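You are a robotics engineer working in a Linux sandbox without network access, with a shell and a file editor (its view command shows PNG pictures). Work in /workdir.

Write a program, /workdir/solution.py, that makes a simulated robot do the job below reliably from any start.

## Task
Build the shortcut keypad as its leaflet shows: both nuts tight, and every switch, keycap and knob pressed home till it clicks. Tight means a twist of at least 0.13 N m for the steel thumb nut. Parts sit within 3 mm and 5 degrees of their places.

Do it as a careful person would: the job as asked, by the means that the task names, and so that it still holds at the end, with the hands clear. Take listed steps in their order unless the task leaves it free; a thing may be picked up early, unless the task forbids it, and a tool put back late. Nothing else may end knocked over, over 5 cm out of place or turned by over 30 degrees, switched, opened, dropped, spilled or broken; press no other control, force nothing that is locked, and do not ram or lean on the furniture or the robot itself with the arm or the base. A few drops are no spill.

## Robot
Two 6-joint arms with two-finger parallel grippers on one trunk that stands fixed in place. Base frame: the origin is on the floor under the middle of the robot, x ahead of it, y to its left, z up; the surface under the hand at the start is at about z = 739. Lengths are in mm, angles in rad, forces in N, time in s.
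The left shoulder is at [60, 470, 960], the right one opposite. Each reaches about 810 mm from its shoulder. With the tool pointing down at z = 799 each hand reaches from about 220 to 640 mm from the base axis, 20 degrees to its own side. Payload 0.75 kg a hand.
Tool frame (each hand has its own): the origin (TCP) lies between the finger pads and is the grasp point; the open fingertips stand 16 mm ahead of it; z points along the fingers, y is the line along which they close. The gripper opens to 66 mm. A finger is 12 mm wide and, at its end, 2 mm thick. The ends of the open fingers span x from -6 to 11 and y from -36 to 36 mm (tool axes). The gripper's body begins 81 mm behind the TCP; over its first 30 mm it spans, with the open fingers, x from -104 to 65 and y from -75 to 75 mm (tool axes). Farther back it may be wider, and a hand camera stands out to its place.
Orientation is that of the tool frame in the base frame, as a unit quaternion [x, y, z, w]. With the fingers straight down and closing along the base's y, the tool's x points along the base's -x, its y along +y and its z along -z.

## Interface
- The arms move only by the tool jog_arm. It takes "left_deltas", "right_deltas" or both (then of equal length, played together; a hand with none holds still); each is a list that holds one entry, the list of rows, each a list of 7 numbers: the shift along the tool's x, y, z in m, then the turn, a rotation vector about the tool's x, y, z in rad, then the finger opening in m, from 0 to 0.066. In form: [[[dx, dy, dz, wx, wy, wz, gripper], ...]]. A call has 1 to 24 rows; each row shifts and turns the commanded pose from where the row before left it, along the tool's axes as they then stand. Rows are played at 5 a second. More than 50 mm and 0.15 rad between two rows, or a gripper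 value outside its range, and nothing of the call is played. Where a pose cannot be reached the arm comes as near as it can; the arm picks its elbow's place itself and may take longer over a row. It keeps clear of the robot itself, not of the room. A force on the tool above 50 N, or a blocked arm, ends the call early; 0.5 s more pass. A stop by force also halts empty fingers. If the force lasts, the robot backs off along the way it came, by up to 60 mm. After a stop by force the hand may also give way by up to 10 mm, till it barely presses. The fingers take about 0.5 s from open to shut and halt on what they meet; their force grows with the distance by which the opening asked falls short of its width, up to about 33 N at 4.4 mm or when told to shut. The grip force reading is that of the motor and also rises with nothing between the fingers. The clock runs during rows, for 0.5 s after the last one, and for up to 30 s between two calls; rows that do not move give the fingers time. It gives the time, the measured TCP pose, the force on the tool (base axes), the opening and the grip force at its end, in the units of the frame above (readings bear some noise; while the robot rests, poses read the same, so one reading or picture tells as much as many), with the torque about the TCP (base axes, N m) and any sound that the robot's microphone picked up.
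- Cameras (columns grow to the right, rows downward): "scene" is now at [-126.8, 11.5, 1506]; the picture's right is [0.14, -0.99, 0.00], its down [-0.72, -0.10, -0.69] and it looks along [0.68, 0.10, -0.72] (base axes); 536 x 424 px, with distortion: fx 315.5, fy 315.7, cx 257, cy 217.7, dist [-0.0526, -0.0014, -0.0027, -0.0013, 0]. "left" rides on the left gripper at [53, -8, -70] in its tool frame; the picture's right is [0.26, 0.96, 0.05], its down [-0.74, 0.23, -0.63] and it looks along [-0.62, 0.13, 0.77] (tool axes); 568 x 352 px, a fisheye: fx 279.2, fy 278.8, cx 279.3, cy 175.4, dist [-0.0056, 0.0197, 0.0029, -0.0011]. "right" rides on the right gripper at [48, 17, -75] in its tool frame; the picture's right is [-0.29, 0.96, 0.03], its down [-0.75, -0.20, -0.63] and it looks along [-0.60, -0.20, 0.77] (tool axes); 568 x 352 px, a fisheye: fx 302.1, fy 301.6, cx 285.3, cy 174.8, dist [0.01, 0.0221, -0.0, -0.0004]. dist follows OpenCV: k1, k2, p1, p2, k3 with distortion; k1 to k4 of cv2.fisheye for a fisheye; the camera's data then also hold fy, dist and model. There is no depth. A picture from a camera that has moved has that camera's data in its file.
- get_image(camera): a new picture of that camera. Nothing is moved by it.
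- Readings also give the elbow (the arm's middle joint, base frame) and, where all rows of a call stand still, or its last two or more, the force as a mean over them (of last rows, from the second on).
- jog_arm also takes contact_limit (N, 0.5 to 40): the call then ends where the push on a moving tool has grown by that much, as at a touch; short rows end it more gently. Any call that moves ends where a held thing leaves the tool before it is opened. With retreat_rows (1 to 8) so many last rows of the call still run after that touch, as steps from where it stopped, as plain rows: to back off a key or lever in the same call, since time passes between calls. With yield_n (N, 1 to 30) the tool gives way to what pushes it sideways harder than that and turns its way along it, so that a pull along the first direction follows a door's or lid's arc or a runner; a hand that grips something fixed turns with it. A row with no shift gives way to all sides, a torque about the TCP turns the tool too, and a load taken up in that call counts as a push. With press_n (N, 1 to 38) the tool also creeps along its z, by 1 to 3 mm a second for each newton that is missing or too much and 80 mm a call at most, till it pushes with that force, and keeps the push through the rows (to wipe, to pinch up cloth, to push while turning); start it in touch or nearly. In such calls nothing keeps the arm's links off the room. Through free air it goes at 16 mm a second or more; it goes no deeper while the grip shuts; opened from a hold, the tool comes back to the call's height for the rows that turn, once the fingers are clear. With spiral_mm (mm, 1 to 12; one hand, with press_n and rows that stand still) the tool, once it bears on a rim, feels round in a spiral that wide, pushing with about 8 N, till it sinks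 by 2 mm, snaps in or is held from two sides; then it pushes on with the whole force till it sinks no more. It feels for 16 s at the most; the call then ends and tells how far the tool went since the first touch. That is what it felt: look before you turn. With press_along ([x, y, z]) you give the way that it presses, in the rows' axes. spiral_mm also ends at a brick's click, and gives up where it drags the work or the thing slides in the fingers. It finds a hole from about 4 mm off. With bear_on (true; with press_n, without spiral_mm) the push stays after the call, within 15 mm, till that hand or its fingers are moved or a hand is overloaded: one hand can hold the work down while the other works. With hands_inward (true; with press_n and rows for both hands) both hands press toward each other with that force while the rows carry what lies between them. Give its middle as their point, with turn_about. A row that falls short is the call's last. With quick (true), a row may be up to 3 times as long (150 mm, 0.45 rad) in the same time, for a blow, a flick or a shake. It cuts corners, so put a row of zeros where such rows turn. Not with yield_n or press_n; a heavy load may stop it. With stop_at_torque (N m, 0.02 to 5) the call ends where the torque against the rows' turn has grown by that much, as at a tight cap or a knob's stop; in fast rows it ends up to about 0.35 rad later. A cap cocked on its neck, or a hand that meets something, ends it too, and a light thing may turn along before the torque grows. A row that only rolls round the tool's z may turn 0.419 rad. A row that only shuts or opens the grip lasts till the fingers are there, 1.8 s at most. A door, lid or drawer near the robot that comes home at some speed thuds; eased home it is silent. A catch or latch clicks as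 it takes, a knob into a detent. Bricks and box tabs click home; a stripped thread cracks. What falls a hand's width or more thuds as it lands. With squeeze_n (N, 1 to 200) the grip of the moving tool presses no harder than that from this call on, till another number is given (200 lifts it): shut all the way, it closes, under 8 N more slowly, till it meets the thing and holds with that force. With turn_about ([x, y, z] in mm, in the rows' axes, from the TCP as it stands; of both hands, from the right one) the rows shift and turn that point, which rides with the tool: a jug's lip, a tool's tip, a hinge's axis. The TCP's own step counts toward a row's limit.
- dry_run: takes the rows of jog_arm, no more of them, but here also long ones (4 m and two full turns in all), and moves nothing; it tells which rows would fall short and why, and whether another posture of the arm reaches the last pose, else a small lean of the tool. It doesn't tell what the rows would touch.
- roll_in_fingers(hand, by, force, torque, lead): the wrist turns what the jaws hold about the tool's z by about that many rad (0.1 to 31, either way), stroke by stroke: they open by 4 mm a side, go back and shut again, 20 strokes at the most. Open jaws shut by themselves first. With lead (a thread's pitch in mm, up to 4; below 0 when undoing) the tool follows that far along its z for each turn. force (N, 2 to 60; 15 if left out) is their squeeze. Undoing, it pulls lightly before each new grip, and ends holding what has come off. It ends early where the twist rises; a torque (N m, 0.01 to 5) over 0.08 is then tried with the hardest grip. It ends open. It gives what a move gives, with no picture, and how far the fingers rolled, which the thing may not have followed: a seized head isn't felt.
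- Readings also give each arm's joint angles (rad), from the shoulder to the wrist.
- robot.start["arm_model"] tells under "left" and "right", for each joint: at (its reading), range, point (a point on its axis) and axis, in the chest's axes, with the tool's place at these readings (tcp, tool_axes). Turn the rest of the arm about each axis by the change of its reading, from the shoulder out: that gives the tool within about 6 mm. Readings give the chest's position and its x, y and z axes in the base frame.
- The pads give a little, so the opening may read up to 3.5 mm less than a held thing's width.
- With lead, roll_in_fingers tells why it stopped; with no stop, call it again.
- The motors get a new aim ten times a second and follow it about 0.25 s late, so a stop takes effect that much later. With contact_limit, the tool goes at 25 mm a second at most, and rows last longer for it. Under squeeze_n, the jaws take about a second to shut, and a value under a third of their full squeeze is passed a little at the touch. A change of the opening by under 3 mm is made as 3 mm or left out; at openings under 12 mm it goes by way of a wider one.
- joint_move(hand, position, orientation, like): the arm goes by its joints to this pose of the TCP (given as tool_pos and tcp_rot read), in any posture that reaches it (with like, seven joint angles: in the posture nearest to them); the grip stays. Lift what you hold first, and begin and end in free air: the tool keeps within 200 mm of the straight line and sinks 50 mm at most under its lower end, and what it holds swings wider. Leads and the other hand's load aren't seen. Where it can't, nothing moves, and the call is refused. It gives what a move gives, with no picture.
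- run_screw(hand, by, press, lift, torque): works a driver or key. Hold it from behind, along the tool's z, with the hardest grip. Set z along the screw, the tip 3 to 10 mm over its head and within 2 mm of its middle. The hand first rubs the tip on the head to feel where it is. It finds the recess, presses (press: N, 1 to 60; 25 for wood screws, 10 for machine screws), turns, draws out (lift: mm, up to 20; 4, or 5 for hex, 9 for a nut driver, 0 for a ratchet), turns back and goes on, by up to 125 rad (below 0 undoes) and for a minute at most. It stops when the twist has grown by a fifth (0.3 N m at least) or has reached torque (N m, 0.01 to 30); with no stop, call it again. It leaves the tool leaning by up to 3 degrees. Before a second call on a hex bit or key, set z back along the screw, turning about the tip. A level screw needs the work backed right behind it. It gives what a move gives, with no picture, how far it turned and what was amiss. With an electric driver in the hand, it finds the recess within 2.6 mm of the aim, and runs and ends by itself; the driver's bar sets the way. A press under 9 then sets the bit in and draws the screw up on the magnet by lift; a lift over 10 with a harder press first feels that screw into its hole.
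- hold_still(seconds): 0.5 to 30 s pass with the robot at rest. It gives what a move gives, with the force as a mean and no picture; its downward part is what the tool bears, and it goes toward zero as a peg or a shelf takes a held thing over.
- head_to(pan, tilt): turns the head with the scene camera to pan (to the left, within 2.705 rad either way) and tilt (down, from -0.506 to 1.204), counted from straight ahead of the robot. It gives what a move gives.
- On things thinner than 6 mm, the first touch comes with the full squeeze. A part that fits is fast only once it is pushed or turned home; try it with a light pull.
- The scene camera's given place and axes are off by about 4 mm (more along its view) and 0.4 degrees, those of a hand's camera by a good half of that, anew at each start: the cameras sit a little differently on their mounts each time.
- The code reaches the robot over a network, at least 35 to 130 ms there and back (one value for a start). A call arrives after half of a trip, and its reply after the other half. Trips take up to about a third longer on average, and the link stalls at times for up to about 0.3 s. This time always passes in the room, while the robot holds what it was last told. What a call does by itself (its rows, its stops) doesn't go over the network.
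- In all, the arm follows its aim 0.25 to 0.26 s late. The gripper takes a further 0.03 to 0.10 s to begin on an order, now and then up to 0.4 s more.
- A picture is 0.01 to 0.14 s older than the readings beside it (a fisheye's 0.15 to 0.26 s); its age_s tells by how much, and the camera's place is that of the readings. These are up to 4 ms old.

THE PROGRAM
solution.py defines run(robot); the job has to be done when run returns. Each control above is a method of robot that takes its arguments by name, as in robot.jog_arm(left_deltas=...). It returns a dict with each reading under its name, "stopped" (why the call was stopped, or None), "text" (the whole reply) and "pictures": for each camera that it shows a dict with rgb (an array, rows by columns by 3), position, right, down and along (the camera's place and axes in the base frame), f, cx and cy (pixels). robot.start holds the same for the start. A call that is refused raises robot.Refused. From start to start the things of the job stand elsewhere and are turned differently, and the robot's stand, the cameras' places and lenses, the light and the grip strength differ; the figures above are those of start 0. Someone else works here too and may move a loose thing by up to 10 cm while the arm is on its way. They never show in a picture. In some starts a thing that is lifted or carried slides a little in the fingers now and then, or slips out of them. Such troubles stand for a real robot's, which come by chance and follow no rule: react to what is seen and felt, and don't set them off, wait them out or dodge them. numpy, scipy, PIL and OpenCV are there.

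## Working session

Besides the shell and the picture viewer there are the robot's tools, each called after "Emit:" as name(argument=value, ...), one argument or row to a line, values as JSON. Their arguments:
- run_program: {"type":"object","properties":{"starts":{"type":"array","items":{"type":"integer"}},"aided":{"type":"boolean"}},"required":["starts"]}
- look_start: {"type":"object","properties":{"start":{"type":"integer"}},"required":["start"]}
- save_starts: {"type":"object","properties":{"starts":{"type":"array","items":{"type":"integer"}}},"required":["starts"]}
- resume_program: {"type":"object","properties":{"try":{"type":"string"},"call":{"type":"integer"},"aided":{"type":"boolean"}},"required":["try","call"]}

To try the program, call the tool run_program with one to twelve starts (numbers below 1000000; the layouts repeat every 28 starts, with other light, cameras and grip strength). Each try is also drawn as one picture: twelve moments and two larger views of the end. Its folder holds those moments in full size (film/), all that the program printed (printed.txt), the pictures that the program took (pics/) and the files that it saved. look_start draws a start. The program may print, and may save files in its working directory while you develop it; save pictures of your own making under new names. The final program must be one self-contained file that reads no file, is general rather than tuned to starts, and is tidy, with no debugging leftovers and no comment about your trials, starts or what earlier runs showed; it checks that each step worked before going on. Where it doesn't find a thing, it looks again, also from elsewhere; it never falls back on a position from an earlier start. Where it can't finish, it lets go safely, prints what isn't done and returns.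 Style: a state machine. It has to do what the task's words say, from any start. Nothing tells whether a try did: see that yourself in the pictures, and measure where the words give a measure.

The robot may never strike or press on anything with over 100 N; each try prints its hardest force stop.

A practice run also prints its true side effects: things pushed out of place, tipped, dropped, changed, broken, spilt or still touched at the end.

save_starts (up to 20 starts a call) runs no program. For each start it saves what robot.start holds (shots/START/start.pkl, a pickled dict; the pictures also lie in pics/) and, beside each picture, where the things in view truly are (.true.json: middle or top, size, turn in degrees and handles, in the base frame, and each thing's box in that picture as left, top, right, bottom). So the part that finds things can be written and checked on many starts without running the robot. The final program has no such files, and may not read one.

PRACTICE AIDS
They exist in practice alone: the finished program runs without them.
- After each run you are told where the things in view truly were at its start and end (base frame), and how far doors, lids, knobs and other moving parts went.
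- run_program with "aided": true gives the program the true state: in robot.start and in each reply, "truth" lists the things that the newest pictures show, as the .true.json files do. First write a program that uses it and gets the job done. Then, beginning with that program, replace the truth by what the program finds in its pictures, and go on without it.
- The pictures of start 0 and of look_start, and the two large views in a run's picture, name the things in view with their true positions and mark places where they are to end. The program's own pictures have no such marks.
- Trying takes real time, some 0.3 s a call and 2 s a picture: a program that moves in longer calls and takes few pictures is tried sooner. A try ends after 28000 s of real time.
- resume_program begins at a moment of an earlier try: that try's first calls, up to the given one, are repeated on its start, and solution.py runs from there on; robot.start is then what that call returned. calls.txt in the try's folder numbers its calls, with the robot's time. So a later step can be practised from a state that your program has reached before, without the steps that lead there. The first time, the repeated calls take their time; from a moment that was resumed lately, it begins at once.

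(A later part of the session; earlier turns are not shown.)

```bash
cd /workdir && cat src/h_job.py | tail -n +331
```

```text
        cell.travel(arm, raised(self.target @ inverse(thing.frame), 15))
        cell.look_at_work(arm, thing, False)
        tool, point = self.target @ inverse(thing.frame), thing.frame[:3, 3]
        arm.move(raised(tool, 3), step=5)
        arm.peck(tool, point, 3)
        arm.settle(raised(arm.tool, 0.8), point, 1.5, 0.5, 3)       # let go under load, it would be flicked over
        position = thing.pose[:3, 3]
        self.let_go()
        if self.step.kind in SMALL_PARTS:
            cell.inspect(position)
        self.step.setbacks += 0.5
        return State.RECOVER if self.target is self.source else State.CHOOSE

    def viewing_shift(self):
        """How far beside its place a board is best held for the camera to see the keypad past it."""
        arm, keypad, hull, view = self.arm, self.keypad, hand_points(WIDE), self.cell.look_at_work(self.arm, self.thing, False)

        def cost(shift):
            tool = arm.chain.pulled_in(shifted(self.seat_pose(self.step.kind.rim + 20), shift))
            shown = view.share_shown(inverse(tool @ arm.mount) @ keypad.pose, keypad.shape.points * keypad.scale)
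            return (min(arm.chain.strain(tool), 3) + self.room.intrusion(apply(tool, hull)) + norm(shift) / 30) / 20 - shown

        return min((keypad.pose[:3, 1] * across for across in spaced(60, 20)), key=cost)

    def carry(self):
        cell, arm, kind = self.cell, self.arm, self.step.kind
        aside = self.viewing_shift() if kind in BOARDS else 0
        cell.travel(arm, shifted(self.seat_pose(kind.rim + 26), aside))
        cell.look_at_work(arm, self.thing)
        arm.move(shifted(self.seat_pose(kind.rim + (18 if kind in BOARDS else 9)), aside), step=12)
        cell.look_at_work(arm, self.thing)
        if not self.holding():
            raise Trouble("it has slipped")
        return State.THREAD if kind in BOARDS else State.START_THREAD if kind is NUT else State.SEAT

    def thread(self):
        """Brings a board's holes onto the studs, the one that the camera sees first."""
        cell, arm, board, keypad, kind = self.cell, self.arm, self.thing, self.keypad, self.step.kind
        near, far = sorted(STUDS, key=lambda stud: apply(board.frame, np.r_[stud, 0])[0])
        hole = np.r_[near, 0] * keypad.scale

        def over(height):
            dip = pose(rot([0, 0.022 * np.sign(near[0]), 0]))
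            return keypad.at(*near, height) @ dip @ pose(position=-hole) @ inverse(board.frame)

        def height(stud):
            return self.height_of(board.at(*stud)[:3, 3])

        arm.move(over(kind.rim + 16), step=12)
        arm.settle(over(kind.rim + 16), apply(board.frame, hole), 1.5, 4.0, 3)
        arm.move(over(kind.rim + 5), step=6)
        arm.settle(over(kind.rim + 5), apply(board.frame, hole), 0.7, 3.0, 4)
        for attempt in range(6):
            cell.look_at_work(arm, board, False)
            way = (-1) ** attempt
            if height(near) > kind.rim - 1.8:
                arm.feel_about(over(kind.rim), apply(board.frame, hole), 3 + 0.3 * attempt, 0.014, 0.012 * way)
            elif height(far) > kind.rim - 2.5:
                arm.feel_about(raised(arm.tool, kind.rim - height(far)), PINCH, 2, 0.004, 0, 0.035 * way)
            else:
                break
        else:
            raise Trouble("it does not go onto the studs")
        keypad.frame = level(np.r_[board.pose[:2, 3], keypad.frame[2, 3]], yaw_of(board.pose))
        arm.move(self.seat_pose(kind.home), step=2, free=False)
        self.step.placed = True
        self.let_go(60)
        keypad.loosen(4 * cell.NUDGE)
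        return State.CHECK

    def seat_by_touch(self, sunk):
        """The tool's pose on the rim, if the held part has sunk by so much: a touch tells the depth that the camera can't."""
        arm, point, target = self.arm, self.thing.frame[:3, 3], self.seat_pose(self.step.kind.rim)
        sight = arm.tool[:3, :3] @ (point - arm.mount[:3, 3])
        return shifted(target, sight * (sunk - arm.miss(target, point)[2]) / sight[2])

    def seat(self):
        """Touches down beside the seat, then feels for it until the part sinks deeper than there."""
        cell, arm, kind = self.cell, self.arm, self.step.kind
        point, arm.clicked = self.thing.frame[:3, 3], False

        def sunk():
            return arm.miss(arm.true_forward(on_rim)[0], point)[2]

        for beside in ([0, 3.2, 0], [0, -3.6, 0], [3.6, 0, 0]):
            arm.peck(shifted(self.seat_pose(kind.rim), self.keypad.pose[:3, :3] @ beside), point, 5 if kind is SWITCH else 3)
            on_rim, bias = arm.joints, np.zeros(3)
            for attempt in range(5):
                cell.look_at_work(arm, self.thing)
                target = self.seat_by_touch(sunk())
                if arm.clicked or sunk() > 1.1 and norm(arm.miss(target, point)[:2]) < 2:
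                    self.step.placed = True
                    return State.ROCK if kind is SWITCH and sunk() < 2.7 and not arm.clicked else State.PRESS
                if sunk() < 0:
                    on_rim = arm.joints
                arm.peck(shifted(target, bias), point, 3)
                bias[:2] = np.clip(bias[:2] + 0.6 * arm.miss(target, point)[:2], -3, 3)
                if sunk() < 1.8:
                    arm.feel_about(target, point, 3, 0.010, 0.008 * (-1) ** attempt)
            arm.move(raised(arm.tool, 10), step=5, free=False)
        raise Trouble("it does not sink into its seat")

    def rock(self):
        """A switch that stays high stands on its peg; tilting it brings the peg over the circuit board's hole."""
        self.arm.rock(apply(self.thing.frame, 4.5 * UP), 0.13, 7)
        return State.PRESS

    def press_till_click(self, point, most):
        arm, start, force = self.arm, self.arm.tool, 2
        while not arm.clicked and force < most and arm.force < 43 + 2 * self.step.setbacks and norm(arm.miss(start, point)[:2]) < 5:
            force += 6 if force < 26 else 4
            arm.press(point, force - 2, force)
        arm.press(point, *np.geomspace(force, 1, 4)[1:])

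    def press(self):
        self.press_till_click(self.thing.frame[:3, 3], 26)
        self.let_go()
        return State.CHECK

    def fingertips_on(self, arm, spot, leans):
        """Sets the shut fingertips on a spot of the keypad, and gives their point that touches it."""
        hull, position = hand_points(0), self.keypad.at(*spot)[:3, 3]
        bearing = heading(position - arm.chain.shoulder)
        tools = [(lean, placed(hand(bearing + yaw, lean), PINCH, position)) for yaw in spaced(0.8, 0.4) for lean in leans]
        _, lean, tool = cheapest((arm.chain.strain(tool) + 0.8 * lean + self.room.intrusion(apply(tool, hull)), lean, tool)
                                 for lean, tool in tools)
        self.cell.go(arm, raised(tool, 14), opening=0)
        self.cell.look_at_work(arm)
        point = PINCH + [min(25 * lean, 4.5), 0, 0]
        tool = placed(tool[:3, :3], point, self.keypad.at(*spot)[:3, 3])
        arm.move(raised(tool, 3), step=6)
        arm.settle(raised(tool, 3), point, 0.8, 1.5)
        arm.peck(tool, point, 3)
        return point

    def push_home(self):
        """Pushes the part down with the shut fingertips; a switch is rocked first, so that its peg finds the board's hole."""
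        arm = self.arm = self.cell.nearest_arm(self.thing.pose[:3, 3])
        top, arm.clicked = self.height_of(self.thing.pose[:3, 3]) + self.step.kind.height, False
        self.cell.park(arm.partner)
        point = self.fingertips_on(arm, (*self.step.place, top), np.arange(0, 0.8, 0.1))
        if self.step.kind is SWITCH:
            arm.feel_about(arm.tool, point, 4, 0.008, 0.008)
        self.press_till_click(point, 42)
        arm.move(raised(arm.tool, 35), step=10, free=False)
        if not arm.clicked:
            raise Trouble("it did not click")
        return State.TICK_OFF

    def start_thread(self):
        """Feels the nut onto its stud and gives it a first turn. It may catch at once, so it is not taken away again."""
        arm, point = self.arm, self.thing.frame[:3, 3]
        target, self.step.placed = self.seat_pose(NUT.rim), True
        for attempt in range(5):
            arm.peck(target, point, 3)
            arm.feel_about(target, point, 3, 0.010, 0.008 * (-1) ** attempt)
            self.cell.look_at_work(arm, self.thing)
            target = self.seat_by_touch(0.7)
            if norm(arm.miss(target, point)[:2]) < 1.1 + 0.3 * attempt:
                break
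        arm.roll(arm.roll_left)
        self.let_go()
        return State.CHECK

    def tighten(self):
        """Runs the nut down stroke by stroke, while the other hand keeps the keypad from turning along."""
        cell, keypad, place = self.cell, self.keypad, self.step.place
        arm = self.arm = cell.nearest_arm(keypad.at(*place)[:3, 3])
        point, height = np.array([1.0, 0.0, PINCH[2]]), self.height_of(self.thing.pose[:3, 3])
        turn = hand(heading(keypad.at(*place)[:3, 3] - arm.chain.shoulder) + ROLL)
        rolled, firm = 0.0, 0

        def hold():
            return placed(turn, point, keypad.at(*place, max(height - 0.08 * rolled, NUT.home) + 2.2)[:3, 3])

        cell.park(arm)
        arm.partner.press(self.fingertips_on(arm.partner, (-0.72 * place[0], 6, PLATE_TOP), np.arange(0.4, 0.8, 0.1)), 6, 14)
        cell.go(arm, raised(hold(), 18), opening=26)
        cell.look_at_work(arm)
        arm.move(hold(), step=8)
        while firm < 4 and rolled < 55:
            stride = 0.2 if firm else 0.4 if arm.twist > 0.1 or height < NUT.home + 1.5 else 0.8
            if arm.opening == 0 and arm.roll_left < stride - 0.2:
                arm.grip(26)
                arm.roll(arm.roll_left - 2 * ROLL)
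            if arm.opening:
                arm.settle(hold(), point, 1.0, 1.0, 4)
                arm.grip(0)
            if not self.holding():
                raise Trouble("the fingers have come off it")
            arm.roll(stride)
            rolled += stride
            firm += sum(arm.twist > twist for twist in (TIGHT + 0.04, TIGHT + 0.11))
            self.step.fast = firm >= 3
        arm.grip(26)
        for each in (arm, arm.partner):
            each.move(cell.cruising(each, each.tool), step=10, free=False)
        if not self.step.fast:
            raise Trouble("it does not get tight")
        return State.CHECK

    def check(self):
        """A part that has clicked is home; for the others two looks tell whether they sit at their place."""
        cell, keypad, thing, step, kind = self.cell, self.keypad, self.thing, self.step, self.step.kind
        if self.arm.clicked and kind in (SWITCH, KEYCAP, KNOB):
            return State.TICK_OFF
        highest = kind.home if step.fast else kind.rim - 1.5
        bare, place = keypad.shape, np.r_[step.place, np.clip(self.height_of(thing.pose[:3, 3]), kind.home, highest)]
        views = [cell.view_of(keypad.at(*place)[:3, 3], 190 if kind in BOARDS else 150, turn, 0.1, arm=self.arm)
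                 for turn in (-0.6, 0.6)]
        keypad.shape, thing.shape = union(bare, kind.shape.at(*place)), kind.shape.behind(bare.at(*-place))
        seen = [keypad.watch(view, cell.NUDGE, support=0.4, in_view=0.1) for view in views]
        thing.relocate(keypad.at(*place), [1.0, 1.0, 2.5, 0.03, 0.03, 0.03])
        seen += [thing.track(view, 0.4) for view in views]
        keypad.shape, thing.shape = bare, kind.shape
        corners = thing.scale * kind.shape.points
        misses = apply(inverse(keypad.at(*place)) @ thing.pose, corners) - corners
        if sum(seen) < 3 or norm(misses / [2.5, 2.5, 5]).max() > 1:
            step.placed, step.fast = False, kind in BOARDS
            raise Trouble("it does not sit at its place")
        return State.TICK_OFF if step.fast else State.TIGHTEN if kind is NUT else State.PUSH_HOME

    def tick_off(self):
        step, kind = self.step, self.step.kind
        self.keypad.shape = union(self.keypad.shape, kind.shape.at(*step.place, kind.home))
        self.steps.remove(step)
        if not self.cell.boards.pop(kind, None):
            self.fitted.append(step)
        return State.SURVEY if kind is PLATE else State.CHOOSE

    def recover(self):
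        """Frees the hands and makes sure of the keypad; a part that is still held goes back to where it lay."""
        cell, held = self.cell, self.thing and self.thing.holder and self.holding() and not self.step.placed
        for arm in cell.arms:
            if not (held and arm is self.arm):
                arm.grip(max(arm.opening, arm.gap + 7))
            arm.move(cell.cruising(arm, arm.tool), step=10, free=False)
        if held:
            self.target = self.source if self.direct else self.target
            return State.SET_DOWN
        if self.thing and self.thing.holder:
            self.thing.relocate(self.thing.pose, cell.SLIP)
        if len(cell.palettes) < 2:
            return State.LOOK_ROUND
        cell.locate(self.keypad)
        self.placed_for = None
        return State.CHECK if self.step.placed and self.step in self.steps else State.CHOOSE

    def finish(self):
        if self.steps:
            print("Not done:", ", ".join(map(str, self.steps)))
        self.state = None
        for arm in self.cell.arms:
            arm.grip(max(arm.opening, arm.gap + 7))
            self.cell.park(arm)


def run(robot):
    Job(robot).run()
```

```bash
cd /workdir && cat src/g_cell.py src/f_things.py
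```

```text
# ---------------------------------------------------------------- the robot at its bench

class Cell:
    """The robot, what it knows of its workplace, and how it gets about there."""

    CRUISE = 72.0      # the fingertips' height over the bench on their way
    NUDGE = np.array([0.5, 0.5, 0.0, 0.0, 0.0, 0.005])          # what a touch may do to the keypad
    SLIP = np.array([0.3, 0.3, 0.3, 0.015, 0.015, 0.012])       # and to a thing in the fingers

    def __init__(self, robot):
        self.robot = robot
        self.estimate = Estimate()
        self.arms = [Arm(robot, side, self.estimate) for side in ("left", "right")]
        self.arms[1].partner, self.arms[0].partner = self.arms
        self.room = Room()
        self.keypad = Thing(base_shape(), pose(), self.estimate, np.ones(6))
        self.boards = {kind: Thing(kind.shape, pose(), self.estimate, np.ones(6)) for kind in BOARDS}
        self.part = Thing(None, pose(), self.estimate, np.ones(6))
        self.palettes, self.sightings, self.surveys = {}, [], 0
        self.blocked = []       # poses that a hand could not get down to
        self.misses = []        # places where a hand found nothing to take

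    # getting about

    def nearest_arm(self, point):
        return min(self.arms, key=lambda arm: norm(point - arm.chain.shoulder))

    def blocked_near(self, tool):
        return sum(norm(pose_vector(inverse(other) @ tool) / [15, 15, 15, 0.5, 0.5, 0.5]) < 1 for other in self.blocked)

    def cruising(self, arm, tool):
        return arm.chain.pulled_in(raised(tool, max(0.0, self.room.bench + self.CRUISE - apply(tool, PINCH)[2])))

    def go(self, arm, target, **options):
        """Goes up, across and down, by way of the open middle of the bench where the straight way is too tight."""
        start, end, hull = self.cruising(arm, arm.tool), self.cruising(arm, target), hand_points(WIDE)
        out, back = (arm.chain.pulled_in(shifted(tool, [np.clip(tool[0, 3], 320, 440) - tool[0, 3], 0, 0]))
                     for tool in (start, end))

        def along(route):
            return [tool for leg in zip([start] + route, route) for tool in arm.chain.between(*leg, 25)]

        route = min(([end], [out, end], [back, end], [out, back, end]),
                    key=lambda route: sum(self.room.intrusion(apply(tool, hull), 25) ** 2 for tool in along(route)[:-1]))
        for board in self.boards.values():
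            if board.holder is arm:     # it is kept level
                route = [pose(rot(swing_between((tool @ board.frame)[:3, 2], UP)) @ tool[:3, :3], tool[:3, 3]) for tool in along(route)]
        arm.move(start, *route, target, **options)

    def park(self, arm):
        home = pose(hand(0.0), [320, arm.chain.sign * 440, 900])
        if norm(arm.tool[:3, 3] - home[:3, 3]) > 60:
            self.go(arm, home, step=40) if self.room.bench else arm.move(home, step=40)

    def travel(self, arm, target, **options):
        self.park(arm.partner)
        self.go(arm, target, **options)

    # looking

    def look(self, arm):
        picture = self.robot.get_image(camera=arm.side)["pictures"][arm.side]
        arm.note_picture(picture)
        view = View(picture, arm)
        for sections in (FINGERTIP, FINGER_SHANK, FINGER_ROOT):
            for points in np.split(finger_pair(arm.gap, sections).points, 2):
                view.cover(apply(inverse(arm.mount), points))
        return view

    def view_of(self, point, distance, turn=0.0, lean=-0.1, slant=0.3, arm=None):
        """Looks at a point through the clear part of the picture, with the hand about as turned and leant as asked."""
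        options, hull = [], hand_points(WIDE)
        arm = arm or self.nearest_arm(point)
        eye, bearing = arm.mount[:3, 3], heading(point - arm.chain.shoulder)
        for yaw, more, farther in itertools.product(spaced(2.0, 0.4), np.arange(-0.4, 0.9, 0.08), (0.0, 0.4, 0.8)):
            ray = unit(np.array([-np.tan(slant + farther / 2), eye[1] / (eye[2] - PINCH[2]), 1]))
            tool = placed(hand(bearing + turn + yaw, lean + more), eye + distance * (1 + farther) * ray, point)
            strain = arm.chain.strain(tool)
            if strain < np.inf:
                cost = 0.3 * strain + abs(more) + 0.2 * abs(yaw) + 2 * farther + self.room.intrusion(apply(tool, hull), 25) / 10
                options.append((cost, tool))
        if not options:
            raise Trouble("a place is too far off to look at")
        self.travel(arm, self.cruising(arm, cheapest(options)[1]), opening=WIDE, step=35)
        return self.look(arm)

    def look_from_above(self):
        """Finds the big things with the head's camera, and with their help the errors of the arms."""
        for arm in self.arms:
            self.park(arm)
        self.robot.head_to(pan=0.0, tilt=0.9)
        picture = self.robot.get_image(camera="scene")["pictures"]["scene"]
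        for thing, frame in zip((self.boards[CIRCUIT_BOARD], self.keypad, self.boards[PLATE]), find_boards(picture)):
            tilt = 1e-4 if thing is self.keypad else 0.05
            thing.relocate(frame, [12, 10, 10, tilt, tilt, 0.05])
        self.room.bench = BENCH
        self.room.note_leaflet(*find_leaflet(picture, BENCH))
        for arm in self.arms:
            self.calibrate(arm)
        self.room.note_leaflet(*find_leaflet(picture, self.room.bench))

    def calibrate(self, arm):
        """Looks at a board and at the base with the wrist bent many ways, which shows the errors of the joints."""
        board = min(self.boards.values(), key=lambda thing: norm(thing.pose[:3, 3] - arm.chain.shoulder))
        poses = ((board, 0, 0, 0), (board, 0.9, 0, 0.4), (board, 2.2, 0.3, 0), (board, 1.2, -0.3, 0), (board, -1.2, 0, -0.4),
                 (board, -2.3, 0.1, 0.3), (self.keypad, -0.7, 0.2, 0), (self.keypad, 0.7, 0.3, 0))
        views = []
        for thing, roll, lean, side in poses:
            point = thing.pose[:3, 3]
            turn = rot_z(heading(point - arm.chain.shoulder)) @ rot([side, -lean, 0]) @ hand(roll)
            tool = self.cruising(arm, placed(turn, [-30, 0, 120], point))
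            while self.room.intrusion(apply(tool, hand_points(WIDE)), 35) > 0 and tool[0, 3] > 400:
                tool = shifted(tool, [-10, 0, 0])
            if arm.chain.strain(shifted(tool, -10 * unit(arm.chain.to_wrist(tool)))) < np.inf:
                self.travel(arm, tool, step=35)
                views.append(self.look(arm))
                self.track_big_things(views[-1])
        self.find_fingertips(View({**views[-1].lens, "rgb": np.mean([view.lens["rgb"] for view in views], 0)}, arm))

    def find_fingertips(self, view):
        """Sees where the fingertips are, in the mean of a hand's pictures: there nothing else has edges."""
        tips = finger_pair(view.arm.gap, FINGERTIP).outline_from(view.arm.mount[:3, 3], FINGERTIP[0][0] + 0.5)
        if not Thing(tips, pose(), self.estimate, [0.15, 0.15, 0.3, 0.002, 0.002, 0.002], view.arm, False).track(view):
            raise Trouble("a camera does not show its fingertips")

    def track_big_things(self, view):
        for thing in sorted((self.keypad, *self.boards.values()), key=lambda thing: norm(thing.in_camera(view)[:3, 3])):
            if norm(thing.in_camera(view)[:3, 3]) < 380:
                if thing.lead < 0.8:
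                    thing.face_likelier_way(view)
                thing.track(view)
        self.room.bench = self.keypad.frame[2, 3] - FEET

    def read_leaflet(self, arm):
        """Reads the keys' colours off the leaflet, and finds more nearly where it stands."""
        room = self.room
        for bearing in (0.0, -0.3 * arm.chain.sign, 0.2 * arm.chain.sign):
            guess = room.leaflet @ pose(position=DRAWING_PLACE * room.leaflet_width)
            view = self.view_of(guess[:3, 3], 230, bearing - heading(guess[:3, 3] - arm.chain.shoulder), 0.2, 0.75, arm)
            _, (fit,) = follow([view], drawing_shape(), guess, DRAWING_SCALE * room.leaflet_width, 80, spaced(0.06, 0.03),
                               [5, 5, 15, 0.03, 0.03, 0.03], sizes=1 + spaced(0.12, 0.03))
            if fit.support > 0.45 and fit.in_view > 0.9:
                self.palettes[arm] = Palette(view, fit.pose)
                return view
        raise Trouble("the leaflet can't be read")

    def survey(self, thorough):
        """Looks the bench over for parts, each time from other places; if thorough, also for tipped ones and on the keypad."""
        room, views, number = self.room, [], self.surveys
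        aside, turn = ([0, 0], [25, 50], [-25, -50])[number % 3], (0.0, 0.8, -0.8, 1.6)[number % 4]
        self.surveys += 1
        for row, y in enumerate((-360, -180, 0, 180, 360)):
            for x in (250, 350, 450, 550, 660)[::(-1) ** row]:
                views.append(self.view_of(np.array([x + aside[0], y + aside[1], room.bench]), 240, turn))
                self.track_big_things(views[-1])
            if row % 2 and views[-1].arm not in self.palettes:
                views.append(self.read_leaflet(views[-1].arm))
        if number == 0:
            self.place_fixtures(views)
        spots = [np.r_[spot, room.bench] for spot in room.map(views)]
        spots = [spot for spot in spots if self.is_open(spot)]
        if thorough and not self.boards:
            spots += [self.keypad.at(x, y, PLATE_TOP)[:3, 3] for x in spaced(96, 24) for y in spaced(20, 20)]
        found = [Sighting(views, spot, self.estimate.scale, self.palettes, thorough) for spot in spots]
        earlier, self.sightings = self.sightings, []
        for sighting in sorted(found, key=lambda sighting: sighting.doubt) + earlier:
            if sighting.doubt < 1.05 and not any(other.is_at(sighting.position) for other in self.sightings):
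                self.sightings.append(sighting)

    def place_fixtures(self, views):
        """Finds more nearly where the leaflet stands, and the modem beside it."""
        def find(shape, guess, *limits):
            best = sorted(views, key=lambda view: view.share_shown(inverse(view.camera) @ guess, shape.points), reverse=True)
            return follow(best[:6], shape, guess, 1.0, *limits)[0]

        room, (length, width, height) = self.room, MODEM_SIZE
        sheet = mark(oblong(room.leaflet_width, 300, 0, y=150), 6)
        room.note_leaflet(find(sheet.part(sheet.points[:, 1] < 160), room.leaflet, 35, spaced(0.02, 0.02),
                               [10, 10, 10, 0.003, 0.03, 0.02], 4.0), room.leaflet_width)
        room.modem = find(solid(oblong(length, width, 0), oblong(length, width, height), step=4), room.modem, 50,
                          spaced(0.06, 0.03), [10, 10, 2, 0.003, 0.003, 0.03], 2.0)

    def covers(self, thing, spot):
        return (np.abs(apply(inverse(thing.pose), spot)[:2]) < self.estimate.scale * np.array([112, 28])).all()

    def is_open(self, spot):
        """Whether a loose part can lie there in the open."""
        covered = any(self.covers(thing, spot) for thing in (self.keypad, *self.boards.values()))
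        near = norm(spot - self.nearest_arm(spot).chain.shoulder) < 790 and abs(spot[1]) < 520
        return near and not covered and self.room.intrusion(spot[None] + 9 * UP, -10) == 0

    def inspect(self, position):
        """Takes a close look at what lies there, from two sides."""
        views = [self.view_of(position + 8 * UP, 160, turn) for turn in (-0.5, 0.5)]
        spot = np.r_[position[:2], self.room.bench + PLATE_TOP * self.covers(self.keypad, position)]
        sighting = Sighting(views, spot, self.estimate.scale, self.palettes, True)
        self.forget(position)
        self.forget(sighting.position)
        self.sightings.append(sighting)
        return sighting

    def forget(self, position):
        self.sightings = [sighting for sighting in self.sightings if not sighting.is_at(position)]

    def locate(self, thing):
        """Finds the keypad or a board again: someone may have moved it, or it may have slipped and lean on something."""
        guesses, doubt = [thing.pose], np.array([35, 35, 0.3, 1e-4, 1e-4, 0.3])
        if thing is not self.keypad:
            rest = level([*thing.pose[:2, 3], self.room.bench + 12], yaw_of(thing.pose))
            guesses, doubt = [rest @ pose(rot([tilt, 0, 0])) for tilt in spaced(0.25, 0.25)], doubt + [0, 0, 12, 0.12, 0.06, 0]
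        for turn in (0.0, 0.8, -0.8):
            view = self.view_of(guesses[0][:3, 3], 260, turn)
            if not turn and thing.watch(view, self.NUDGE):
                return
            if thing.seek(view, guesses, doubt):
                thing.watch(self.view_of(thing.pose[:3, 3], 220, turn + 0.7), self.NUDGE)
                return
        thing.relocate(guesses[0], self.NUDGE + 1e-4)
        raise Trouble("a big part is not to be found")

    def look_at_work(self, arm, held=None, keypad=True):
        """Sees how the held thing sits in the fingers, and where the keypad is."""
        view = self.look(arm)
        if held:
            held.watch(view, self.SLIP, support=0.4, in_view=0.15)
            view.cover(apply(held.in_camera(view), held.shape.points))
        if keypad and not self.keypad.watch(view, self.NUDGE, support=0.4, in_view=0.05):
            raise Trouble("the keypad is not where it was")
        return view

    def outline(self, frame, margin, height=0.0):
        return apply(frame, oblong(236 * self.estimate.scale + 2 * margin, 68 * self.estimate.scale + 2 * margin, height))


# ---------------------------------------------------------------- things

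class Thing:
    """A rigid thing whose pose is estimated: in the base frame or, while a hand holds it, in that tool's frame."""

    MODEL_ERROR = np.array([0.08, 0.08, 0.2, 0.002, 0.002, 0.001])

    def __init__(self, shape, frame, estimate, doubt, holder=None, of_kit=True):
        self.shape, self.frame, self.estimate, self.holder, self.of_kit = shape, frame, estimate, holder, of_kit
        self.block = estimate.add(self, doubt)
        self.lead = 0.0

    def correct(self, change):
        self.frame = self.frame @ small_pose(change)

    @property
    def pose(self):
        return self.holder.tool @ self.frame if self.holder else self.frame

    @property
    def scale(self):
        return self.estimate.scale if self.of_kit else 1.0

    def at(self, x, y, z=0.0):
        """The pose of a point of the shape."""
        return self.pose @ pose(position=np.array([x, y, z]) * self.scale)

    def relocate(self, frame, doubt, holder=None):
        self.frame, self.holder = frame, holder
        self.estimate.loosen(self.block, doubt, 0.0)

    def loosen(self, doubt):
        self.estimate.loosen(self.block, doubt)

    def in_camera(self, view):
        """The pose in the camera's frame, in the units of the shape."""
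        return resized(inverse(view.arm.mount if self.holder else view.camera) @ self.frame, 1 / self.scale)

    def sensitivity(self, view):
        """How that pose changes with the estimate."""
        arm, estimate, seen = view.arm, self.estimate, self.in_camera(view)
        turn, place = seen[:3, :3].T, seen[:3, 3]
        by_camera = -np.block([[turn / self.scale, turn @ np.cross(place, np.eye(3))], [np.zeros((3, 3)), turn]])
        jacobian = np.zeros((6, len(estimate.covariance)))
        jacobian[:, self.block] = np.diag([1 / self.scale] * 3 + [1] * 3)
        jacobian[:3, estimate.block[0]] = -turn @ place * self.of_kit
        jacobian[:, arm.block[arm.MOUNT]] = by_camera
        if not self.holder:
            tool, motion = arm.true_forward(view.joints)
            camera = tool @ arm.mount
            motion[:3] += np.cross(motion[3:].T, camera[:3, 3] - tool[:3, 3]).T
            by_joints = by_camera @ np.kron(np.eye(2), camera[:3, :3].T) @ motion
            jacobian[:, arm.block[:18]] = np.hstack([by_joints, by_joints * arm.levers(view.joints), by_joints])
        return jacobian

    def fit(self, view):
        """Looks for the thing as far round its expected place as the doubt about it goes."""
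        expected = self.in_camera(view)
        prior, eye = self.estimate.spread(self.sensitivity(view)) + np.diag(self.MODEL_ERROR ** 2), inverse(expected)[:3, 3]
        doubt, distance, extent = np.sqrt(np.diag(prior)), norm(eye), norm(self.shape.points[:, :2]).max()
        blur = (1.5 if extent < 20 else 0.5) * distance / view.lens["f"]        # it alters a thing's size
        prior[:3, :3] += np.outer(eye, eye) * (blur / extent) ** 2
        cell, starts = max(distance / view.lens["f"], extent / 140, doubt[0] / 18), [expected]
        if view.share_shown(expected, self.shape.points) > min(0.2, norm(doubt[:3]) / 50):
            yaws = spaced(min(3 * doubt[5], 0.8), 2.5 * cell / extent)
            sizes = 1 + spaced(min(2 * doubt[2] / distance, 0.15), 4 * cell / extent)
            starts.append(search(view, self.shape, expected, min(2 + 3 * norm(doubt[:3]), 130), cell, yaws, sizes)[1])
        reaches = (9, 6, 4, 3, 2, 2) if doubt[3:5].max() > 0.015 else (4, 3, 2, 2)
        fit = max((Fit(view, self.shape, start, expected, prior, reaches) for start in starts), key=lambda fit: fit.support)
        fit.prior, fit.surprise = prior, np.sqrt(fit.change @ np.linalg.solve(prior, fit.change))
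        return fit

    def accept(self, view, fit):
        self.estimate.update(self.sensitivity(view), lambda: pose_vector(inverse(self.in_camera(view)) @ fit.pose),
                             fit.prior, fit.covariance)

    def track(self, view, support=0.45, in_view=0.25):
        """Takes the picture in if it shows the thing plainly, about where it is expected."""
        fit = self.fit(view)
        seen = fit.support > support and fit.in_view > in_view and fit.surprise < 6
        if seen:
            self.accept(view, fit)
        return seen

    def watch(self, view, doubt, **limits):
        """Tracks a thing that may have shifted by about this doubt or, failing that, by several times more."""
        for factor in (1, 7):
            self.loosen(factor * np.asarray(doubt))
            if self.track(view, **limits):
                return True
        return False

    def seek(self, view, guesses, doubt):
        """Tracks a thing afresh, from the likeliest of these poses."""
        def merit(guess):
            self.relocate(guess, doubt)
            fit = self.fit(view)
            return fit.support * min(fit.in_view, 0.5)

        self.relocate(max(guesses, key=merit), doubt)
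        return self.track(view, 0.48, 0.4)

    def turn_round(self):
        self.frame, self.lead = self.frame @ pose(rot_z(np.pi)), -self.lead
        self.estimate.loosen(self.block[[0, 1, 3, 4]], 0.0, -1.0)

    def face_likelier_way(self, view):
        """Adds up, picture by picture, by how much the thing matches better than it would after a half turn."""
        for _ in range(2):
            fit = self.fit(view)
            self.lead += fit.support * fit.in_view
            self.turn_round()
        if self.lead < 0:
            self.turn_round()
```

```bash
cd /workdir && cat src/f_world.py src/d_parts.py
```

```text
# ---------------------------------------------------------------- colours and loose parts

class Palette:
    """The keys' colours on the leaflet, from left to right, as one camera sees them."""

    def __init__(self, view, drawing):
        def patch(x, y, half):
            return np.median(view.flatten(drawing @ pose(position=[x, y, 0]), half, 1.3)[0], (0, 1))

        self.paper = patch(0, -48, (70, 4))
        self.keys = np.array([self.tint(patch(*at, (3, 3))) for at in KEYS])

    def tint(self, colour):
        """What each channel lacks to the strongest one, weighted by how little the light changes that."""
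        balanced = colour / self.paper
        return (balanced.max() - balanced) / max(balanced.max(), 0.4) * [2.5, 3.5, 1.8]


class Match:
    """How well a kind of part, lying in one way, fits the pictures of a spot."""

    def __init__(self, views, weights, spot, scale, lie, yaws):
        self.lie = lie
        self.frame, self.fits = follow(views, lie.shape, pose(position=spot + UP), scale, 14, yaws, [4, 4, 3.5, 0.003, 0.003, 0.15])
        self.score = np.average([fit.support for fit in self.fits], weights=weights)
        self.score = self.score * (1.2 if lie.kind is SWITCH else 1) - 0.07 * (lie.tip > 0)

    def unexplained(self, views, weights, spot, scale):
        return np.average([np.log(unexplained(view, self.lie.shape, fit.pose, apply(inverse(view.camera), spot) / scale))
                           for view, fit in zip(views, self.fits)], weights=weights)

    def note_colour(self, views, weights, palettes):
        """Notes how little this looks like the part for each of its kind's places."""
        kind, distances, brightness = self.lie.kind, [], []
        painted = kind.shape.points[kind.shape.points[:, 2] >= 8 * (kind is SWITCH)]
        inner = apply(self.lie.pose, 0.35 * painted.mean(0) + 0.65 * painted)
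        for view, fit in zip(views, self.fits):
            colours, palette = view.colours(view.pixels(apply(fit.pose, inner))[None])[0], palettes[view.arm]
            colour = np.median(colours[np.argsort(colours.sum(1))[:len(colours) // 2]], 0)      # highlights are clipped
            tint = palette.tint(colour)
            distances.append(norm(palette.keys - tint) if kind in COLOURED else [0.6 * norm(tint)] * len(kind.places))
            brightness.append(colour.max())
        off_colour = np.average(distances, 0, weights * np.clip(260 - np.array(brightness), 5, 35))
        darkness = np.clip((85 - np.average(brightness, weights=weights)) / 35, 0, 1)
        self.unlike = 2 * (0.8 - self.score) + off_colour + 0.7 * abs(darkness - (kind is KNOB))


class Sighting:
    """Something that may be a loose part, with its best match of each kind."""

    def __init__(self, views, spot, scale, palettes, any_lie):
        ball = np.vstack([circle(30, 0, corners=6), circle(30, 18, corners=6)]) + spot

        def worth(view):
            camera = view.camera
            clear = view.share_shown(inverse(camera), ball)
            return (clear + 0.01) ** 4 * (camera[2, 3] - spot[2]) / norm(camera[:3, 3] - spot) ** 2

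        views = sorted(views, key=worth, reverse=True)[:3]
        weights = [worth(view) ** 2 for view in views]
        matches = [Match(views, weights, spot, scale, lie, yaws)
                   for kind in SMALL_PARTS for lie in kind.lies if any_lie or not lie.tip for yaws in lie.yaw_ranges]
        middle = max(matches, key=lambda match: match.score).frame[:3, 3] + 7 * UP
        left = np.array([match.unexplained(views, weights, middle, scale) for match in matches])
        for match, own in zip(matches, left):
            if match.lie.kind is NUT:       # steel mirrors its surroundings
                match.score -= 0.1 * (own - left.min())
            else:
                match.score -= 0.15 * (own - left.min()) + 0.12 * (own + 2.3)
        self.matches = {match.lie.kind: match for match in sorted(matches, key=lambda match: match.score)}
        for match in self.matches.values():
            match.note_colour(views, weights, palettes)
        self.best = min(self.matches.values(), key=lambda match: match.unlike.min())
        self.position, self.doubt = self.best.frame[:3, 3], self.best.unlike.min()

    def is_at(self, position):
        return norm((self.position - position)[:2]) < 10

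    def unlike(self, step):
        """How little this looks like the part that a step needs."""
        return 1.5 * self.matches[step.kind].unlike[step.number] - 0.5 * self.doubt


# ---------------------------------------------------------------- the room

class Room:
    """What the hands must keep clear of: the leaflet, the robot's body and all that stands on the bench."""

    CELL, MIDDLE, HALF = 1.25, np.array([490.0, 0.0]), np.array([260, 440])

    def __init__(self):
        self.bench = self.leaflet = self.leaflet_width = self.modem = None
        self.cluttered = np.ones(2 * self.HALF[::-1] + 1, np.float32)
        self.clutter_height = self.known_height = 0 * self.cluttered

    def note_leaflet(self, frame, width):
        self.leaflet, self.leaflet_width = frame, width
        self.modem = level([*frame[:2, 3], self.bench], yaw_of(frame)) @ pose(position=MODEM_PLACE)

    def cells(self, points):
        return np.clip(np.round((points[..., :2] - self.MIDDLE) / self.CELL).astype(np.int32) + self.HALF, 0, 2 * self.HALF)

    def grid(self):
        rows, columns = np.indices(self.cluttered.shape, np.float32)
        return (np.dstack([columns, rows]) - self.HALF) * self.CELL + self.MIDDLE

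    def disc(self, diameter):
        return cv2.getStructuringElement(cv2.MORPH_ELLIPSE, (int(diameter / self.CELL) | 1,) * 2)

    def paint(self, layer, points, value):
        return cv2.fillConvexPoly(layer, cv2.convexHull(self.cells(points).astype(np.int32)), value)

    def map(self, views):
        """Notes where the bench is bare wood, and gives the spots where edges run all ways, as they do on a small part."""
        grid, plane = self.grid(), pose(position=[*self.MIDDLE, self.bench + 9])
        middle = (np.abs(grid - self.MIDDLE) < [150, 250]).all(-1)
        weight, bare, busy = 0.002, 0.0, 0.0

        def laid_flat(view):
            camera = view.camera
            image, clear = view.flatten(inverse(camera) @ plane, self.HALF, self.CELL)
            height = camera[2, 3] - self.bench
            nearness = 200 * height / (height ** 2 + ((grid - camera[:2, 3]) ** 2).sum(-1))
            return image, cv2.erode(clear, np.ones((17, 17))) * nearness ** 5

        for arm in {view.arm for view in views}:
            own = [view for view in views if view.arm is arm]
            wood = np.median(np.vstack([image[middle & (worth > 0.05)][::20] for image, worth in map(laid_flat, own)]), 0)
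            for image, worth in map(laid_flat, own):
                xx, yy, xy = gradient_products(image)
                edgy = np.dstack([xx + yy, xx - yy, 2 * xy]) / (xx + yy + 8.0 ** 2)[..., None]
                around = cv2.GaussianBlur(edgy, (0, 0), 6 / self.CELL)
                ratio = np.log((image + 10) / (wood + 10))
                shade = ratio.mean(-1)
                wooden = (norm(ratio - shade[..., None]) < 0.22) & (shade > -0.7)
                bare = bare + worth * (wooden & (cv2.GaussianBlur(edgy[..., 0], (0, 0), 1.5) < 0.45))
                busy, weight = busy + worth * (around[..., 0] - norm(around[..., 1:])), weight + worth
        self.cluttered = np.clip(1.4 - 2 * bare / weight, 0, 1).astype(np.float32)
        busy = cv2.GaussianBlur(busy / weight, (0, 0), 2)
        return grid[(busy == cv2.dilate(busy, np.ones((13, 13)))) & (busy > 0.24)]

    def discount(self, outlines):
        """Takes known things out of the clutter. Of the rest, what is broad is taken to be tall."""
        for outline in outlines:
            self.paint(self.cluttered, outline, 0)
        self.cluttered = cv2.morphologyEx(self.cluttered, cv2.MORPH_OPEN, self.disc(4))
        broad = cv2.morphologyEx((self.cluttered > 0.5).astype(np.uint8), cv2.MORPH_OPEN, self.disc(40))
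        self.clutter_height = 18 + 32 * cv2.dilate(broad, self.disc(16))

    def set_known(self, outlines):
        self.known_height = 0 * self.cluttered
        for outline in sorted(outlines, key=lambda points: points[:, 2].mean()):
            self.paint(self.known_height, outline, outline[:, 2].mean() - self.bench)

    def intrusion(self, points, margin=10.0):
        """How deep the points go into the margins round the leaflet, the modem and the robot's body."""
        x, y, z = apply(inverse(self.leaflet), points).T
        leaflet = np.minimum.reduce([self.leaflet_width / 2 - np.abs(x), LEAFLET_HEIGHT * self.leaflet_width - y, -z])
        modem = (MODEM_SIZE * [0.5, 0.5, 1] - np.abs(apply(inverse(self.modem), points))).min(1)
        body = np.minimum(190 - points[:, 0], 848 - points[:, 2])
        return max(0.0, leaflet.max() + margin, 2 * modem.max() + margin, body.max() + min(margin, 10))

    def hindrance(self, tool, hull):
        """The cost of having a hand with this hull at that pose."""
        points = apply(tool, hull)
        cells, height = tuple(self.cells(points).T[::-1]), points[:, 2] - self.bench
        doubtful = (self.cluttered[cells] * np.clip(self.clutter_height[cells] - height, 0, 10)).mean()
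        certain = np.clip(self.known_height[cells] - height, 0, self.known_height[cells])
        too_low = (-1.5 - 0.1 * hull[:, 2] - height).max(initial=0)
        return 0.3 * doubtful + 0.1 * norm(certain) + too_low + (self.intrusion(points) / 10) ** 2

    def free_spots(self, giver, taker, kept_free=None, count=3):
        """Spots on bare wood, far from all else, that one arm reaches and the other reaches with ease."""
        free = ((self.cluttered < 0.4) & (self.known_height == 0)).astype(np.uint8)
        if kept_free is not None:
            self.paint(free, kept_free, 0)
        grid, spots = self.grid(), []
        cost = (30 / np.clip(self.CELL * cv2.distanceTransform(free, cv2.DIST_L2, 3), 1, 55)) ** 3
        cost += np.clip(300 - grid[..., 0], 0, None) / 100      # nearer the robot the bench ends
        for arm, leeway in ((giver, 150), (taker, 25)):
            distance = norm(grid - arm.chain.shoulder[:2])
            cost += np.clip(np.abs(distance - 440) - 120, 0, None) / leeway + np.abs(grid[..., 0] - 390) / 1500
        for _ in range(count):
            spots.append(np.r_[grid.reshape(-1, 2)[cost.argmin()], self.bench])
            cost[norm(grid - spots[-1][:2]) < 20] = np.inf
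        return spots


# ---------------------------------------------------------------- the kit, at its nominal size

STUDS = np.array([[x, 12.0] for x in (-100, 100)])
SHAFTS = np.array([[x, 16.0] for x in (-36, 36)])
KEYS = np.array([[x, -16.0] for x in range(-72, 73, 24)])
POSTS = np.array([[x, y] for x in (-12.0, 12.0, -84.0, 84.0) for y in (-25, 25)])
FEET, BASE_TOP, PLATE_TOP = 0.9, 14.0, 24.6


def base_shape():
    rounding = ((3.5, 0), (1.3, 0.65), (0, 1.75), (0, 12.25), (1.3, 13.35), (3.5, 14))
    return union(solid(*(oblong(235.6 - inset, 67.6 - inset, z) for inset, z in rounding), step=4),
                 mark(oblong(235.6, 67.6, 12.25), 6), mark(oblong(200, 5.2, 34, y=7), 8).moved(pose(rot([np.pi / 2, 0, 0]))),
                 *(union(cylinder(12, 14, 18, *at, step=5), cylinder(3.4, 18, 29.7, *at, 9, 6)) for at in STUDS),
                 *(cylinder(5.9, 14, 18, *at, 9, 5) for at in POSTS))


def circuit_board_shape():
    encoder = union(solid(square(10.8, 1.6), square(10.8, 6.2), step=4), cylinder(8.8, 6.2, 9.3, corners=9, step=4),
                    cylinder(4.8, 9.3, 20.9, corners=9, step=3))
    return union(solid(oblong(224, 58.1, 0.4), oblong(224, 58.1, 1.6), step=4), *(encoder.at(*at, 0) for at in SHAFTS),
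                 *(mark(circle(3.7, 1.6, *at, 8), 3) for at in (*KEYS, *STUDS)))


def plate_holes():
    return union(*(mark(square(13.8, 5, *at), 3.5) for at in KEYS), *(mark(square(12.8, 5, *at), 3.5) for at in SHAFTS))


def plate_shape():
    return union(solid(oblong(224, 58.1, 0), oblong(224, 58.1, 5), step=5), plate_holes(),
                 *(mark(circle(3.7, 5, *at, 8), 3) for at in STUDS))


def switch_shape():
    return union(cylinder(3.2, 0, 3.4, corners=8), solid(square(12.6, 3.4), square(13.7, 4.4), square(13.7, 7.8), step=1.6),
                 solid(square(15.65, 7.8), square(11.9, 14.3)), solid(square(5.6, 14.3), square(5.6, 17.6)),
                 mark(circle(2.4, 17.6, corners=8)))


def keycap_shape():
    return union(solid(square(18, 0), square(17.6, 3), square(15.45, 9.7)), solid(square(6, -0.05), square(6, 1)))


def nut_shape():
    return union(cylinder(14.85, 0, 9.9, corners=32), cylinder(3.9, -0.05, 9.95, corners=16))


def knob_shape():
    return union(solid(circle(17.1, 0, corners=32), circle(16.2, 15, corners=32), step=1.5), cylinder(5.5, -0.05, 1))


class Lie:
    """A way for a part to rest: its pose over the level frame under it, and how it can be held then."""

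    def __init__(self, kind, tip):
        self.kind, self.tip, self.stands = kind, tip, tip < 1
        points = kind.shape.points @ rot([0, tip, 0]).T
        low, high = points.min(0), points.max(0)
        self.pose = pose(rot([0, tip, 0]), [-(low[0] + high[0]) / 2, 0, -low[2]]) if tip else pose()
        self.shape = kind.shape.moved(self.pose)
        on_side = 0 < tip < 3
        self.symmetry = 1 if on_side else kind.symmetry
        if self.stands:
            self.holds = kind.holds + [hold @ pose(rot_z(np.pi)) for hold in kind.holds if on_side]
        else:
            self.holds = turned(inverse(self.pose) @ pose(position=0.3 * (high - low) * UP), 1 + on_side)
        yaws = [0] if self.symmetry == ROUND else np.arange(0, 2 * np.pi / self.symmetry - 0.01, np.pi / 16)
        self.yaw_ranges = np.array_split(yaws, 1 + on_side * (1 + 2 * self.stands))

    def righted(self):
        """The poses in which the part can be put down, if possible nearer to upright, each with its cost."""
        rest = [lie for lie in self.kind.lies if lie.tip <= max(0, self.tip - 0.7)][-1]
        tilts = [0] if self.stands or self.kind is SWITCH else spaced(0.4, 0.2)
        return [(2 * abs(tilt), raised(rest.pose @ pose(rot([0, tilt, 0])), 8 * abs(tilt))) for tilt in tilts] + [(2, self.pose)]


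class Kind:
    """A kind of part. Rim and home are its heights over the bench where it first meets its seat, and when it is fitted."""

    def __init__(self, name, shape, width, holds, symmetry, places, rim, home, tips=()):
        self.name, self.shape, self.width, self.holds, self.symmetry = name, shape, width, holds, symmetry
        self.places, self.rim, self.home = places, rim, home
        self.height = shape.points[:, 2].max()
        self.lies = [Lie(self, tip) for tip in (0, *tips)]


def holds(height, places=((0, 0),), turns=1):
    return [hold for at in places for hold in turned(pose(position=[*at, height]), turns)]


ROUND = 12
CIRCUIT_BOARD = Kind("circuit board", circuit_board_shape(), 10.8, holds(2.9, SHAFTS, 4), 1, [(0, 0)], 29.7, 18.0)
PLATE = Kind("switch plate", plate_shape(), 58.1, holds(-0.5, [(0, 0), (-30, 0), (30, 0)], 2), 1, [(0, 0)], 29.7, 19.6)
NUT = Kind("thumb nut", nut_shape(), 15.0, holds(3.0, [(-2.8, 0)]), ROUND, STUDS, 29.7, PLATE_TOP, [1.57])
SWITCH = Kind("switch", switch_shape(), 15.0, holds(9.3), 4, KEYS, 21.2, 17.1, [0.63, 1.38, 1.8])
KEYCAP = Kind("keycap", keycap_shape(), 18.0, holds(3.0), 4, KEYS, 35.0, 31.1, [1.87, np.pi])
KNOB = Kind("knob", knob_shape(), 16.6, holds(7.0), ROUND, SHAFTS, 38.5, 26.8, [1.6, np.pi])
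BOARDS, SMALL_PARTS, COLOURED = (CIRCUIT_BOARD, PLATE), (NUT, SWITCH, KEYCAP, KNOB), (SWITCH, KEYCAP)


def finger_pair(gap, sections):
    """Two mirrored solids over cross sections (z, x from, x to, y from, y to), y counted from the pad."""
    return union(*(solid(*(oblong(x1 - x0, y1 - y0, z, (x0 + x1) / 2, side * (gap + y0 + y1) / 2)
                           for z, x0, x1, y0, y1 in sections), step=1.5) for side in (-1, 1)))


FINGERTIP = ((-14, -11.4, 14.8, 2.7, 14.3), (15.7, -1.1, 8.8, 0, 1.6))
FINGER_SHANK = ((-62, -28, 25, 6, 36), (-14, -11.4, 14.8, 2.7, 14.3))
FINGER_ROOT = ((-75, -30, 21, 12, 42), (-46, -20, 21, 12, 40), (-34, -15, 18, 12, 33))


def hand_points(opening):
    """Points on the outside of a hand, in the tool's frame."""
    fingers = [finger_pair(opening, sections).points[::every] for sections, every in ((FINGERTIP, 2), (FINGER_SHANK, 8))]
    body = [oblong(56, 150, -68), oblong(56, 150, -100), oblong(14, 58, -66, 59), oblong(14, 58, -95, 59),
            oblong(24, 44, -100, -92), oblong(24, 44, -140, -92), square(70, -235), oblong(56, 50, -68)]
    return np.vstack(fingers + body)


MODEM_SIZE, MODEM_PLACE = np.array([87.0, 100.0, 60.0]), (415, 45, 0)      # the place is rough, counted from the leaflet
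LEAFLET_SLOPE = 1.07
LEAFLET_HEIGHT = 0.71                  # as the next two, in widths of the leaflet
DRAWING_PLACE, DRAWING_SCALE = np.array([0.3167, 0.105, 0.0]), 0.001247


def leaflet_shape(width):
    """The sheet and its darker pictures, about the middle of its lower edge."""
    slanted = np.array([[-0.146, 0.005, 0], [0.126, -0.054, 0], [0.146, -0.003, 0], [-0.119, 0.054, 0]])
    outlines = (oblong(1, LEAFLET_HEIGHT, 0, y=LEAFLET_HEIGHT / 2), slanted + [-0.321, 0.515, 0],
                slanted * [1, 1.12, 1] + [-0.002, 0.117, 0], slanted * [0.94, 0.82, 1] + [-0.002, 0.543, 0],
                oblong(235.6, 67.6, 0) * DRAWING_SCALE + DRAWING_PLACE)
    return union(*(mark(outline * width, 8) for outline in outlines))


def drawing_shape():
    """The leaflet's drawing of the keypad from above."""
    return union(mark(oblong(235.6, 67.6, 0), 5), *(mark(square(16.5, 0, *at), 5) for at in KEYS),
                 *(mark(circle(17, 0, *at), 5) for at in SHAFTS))
```

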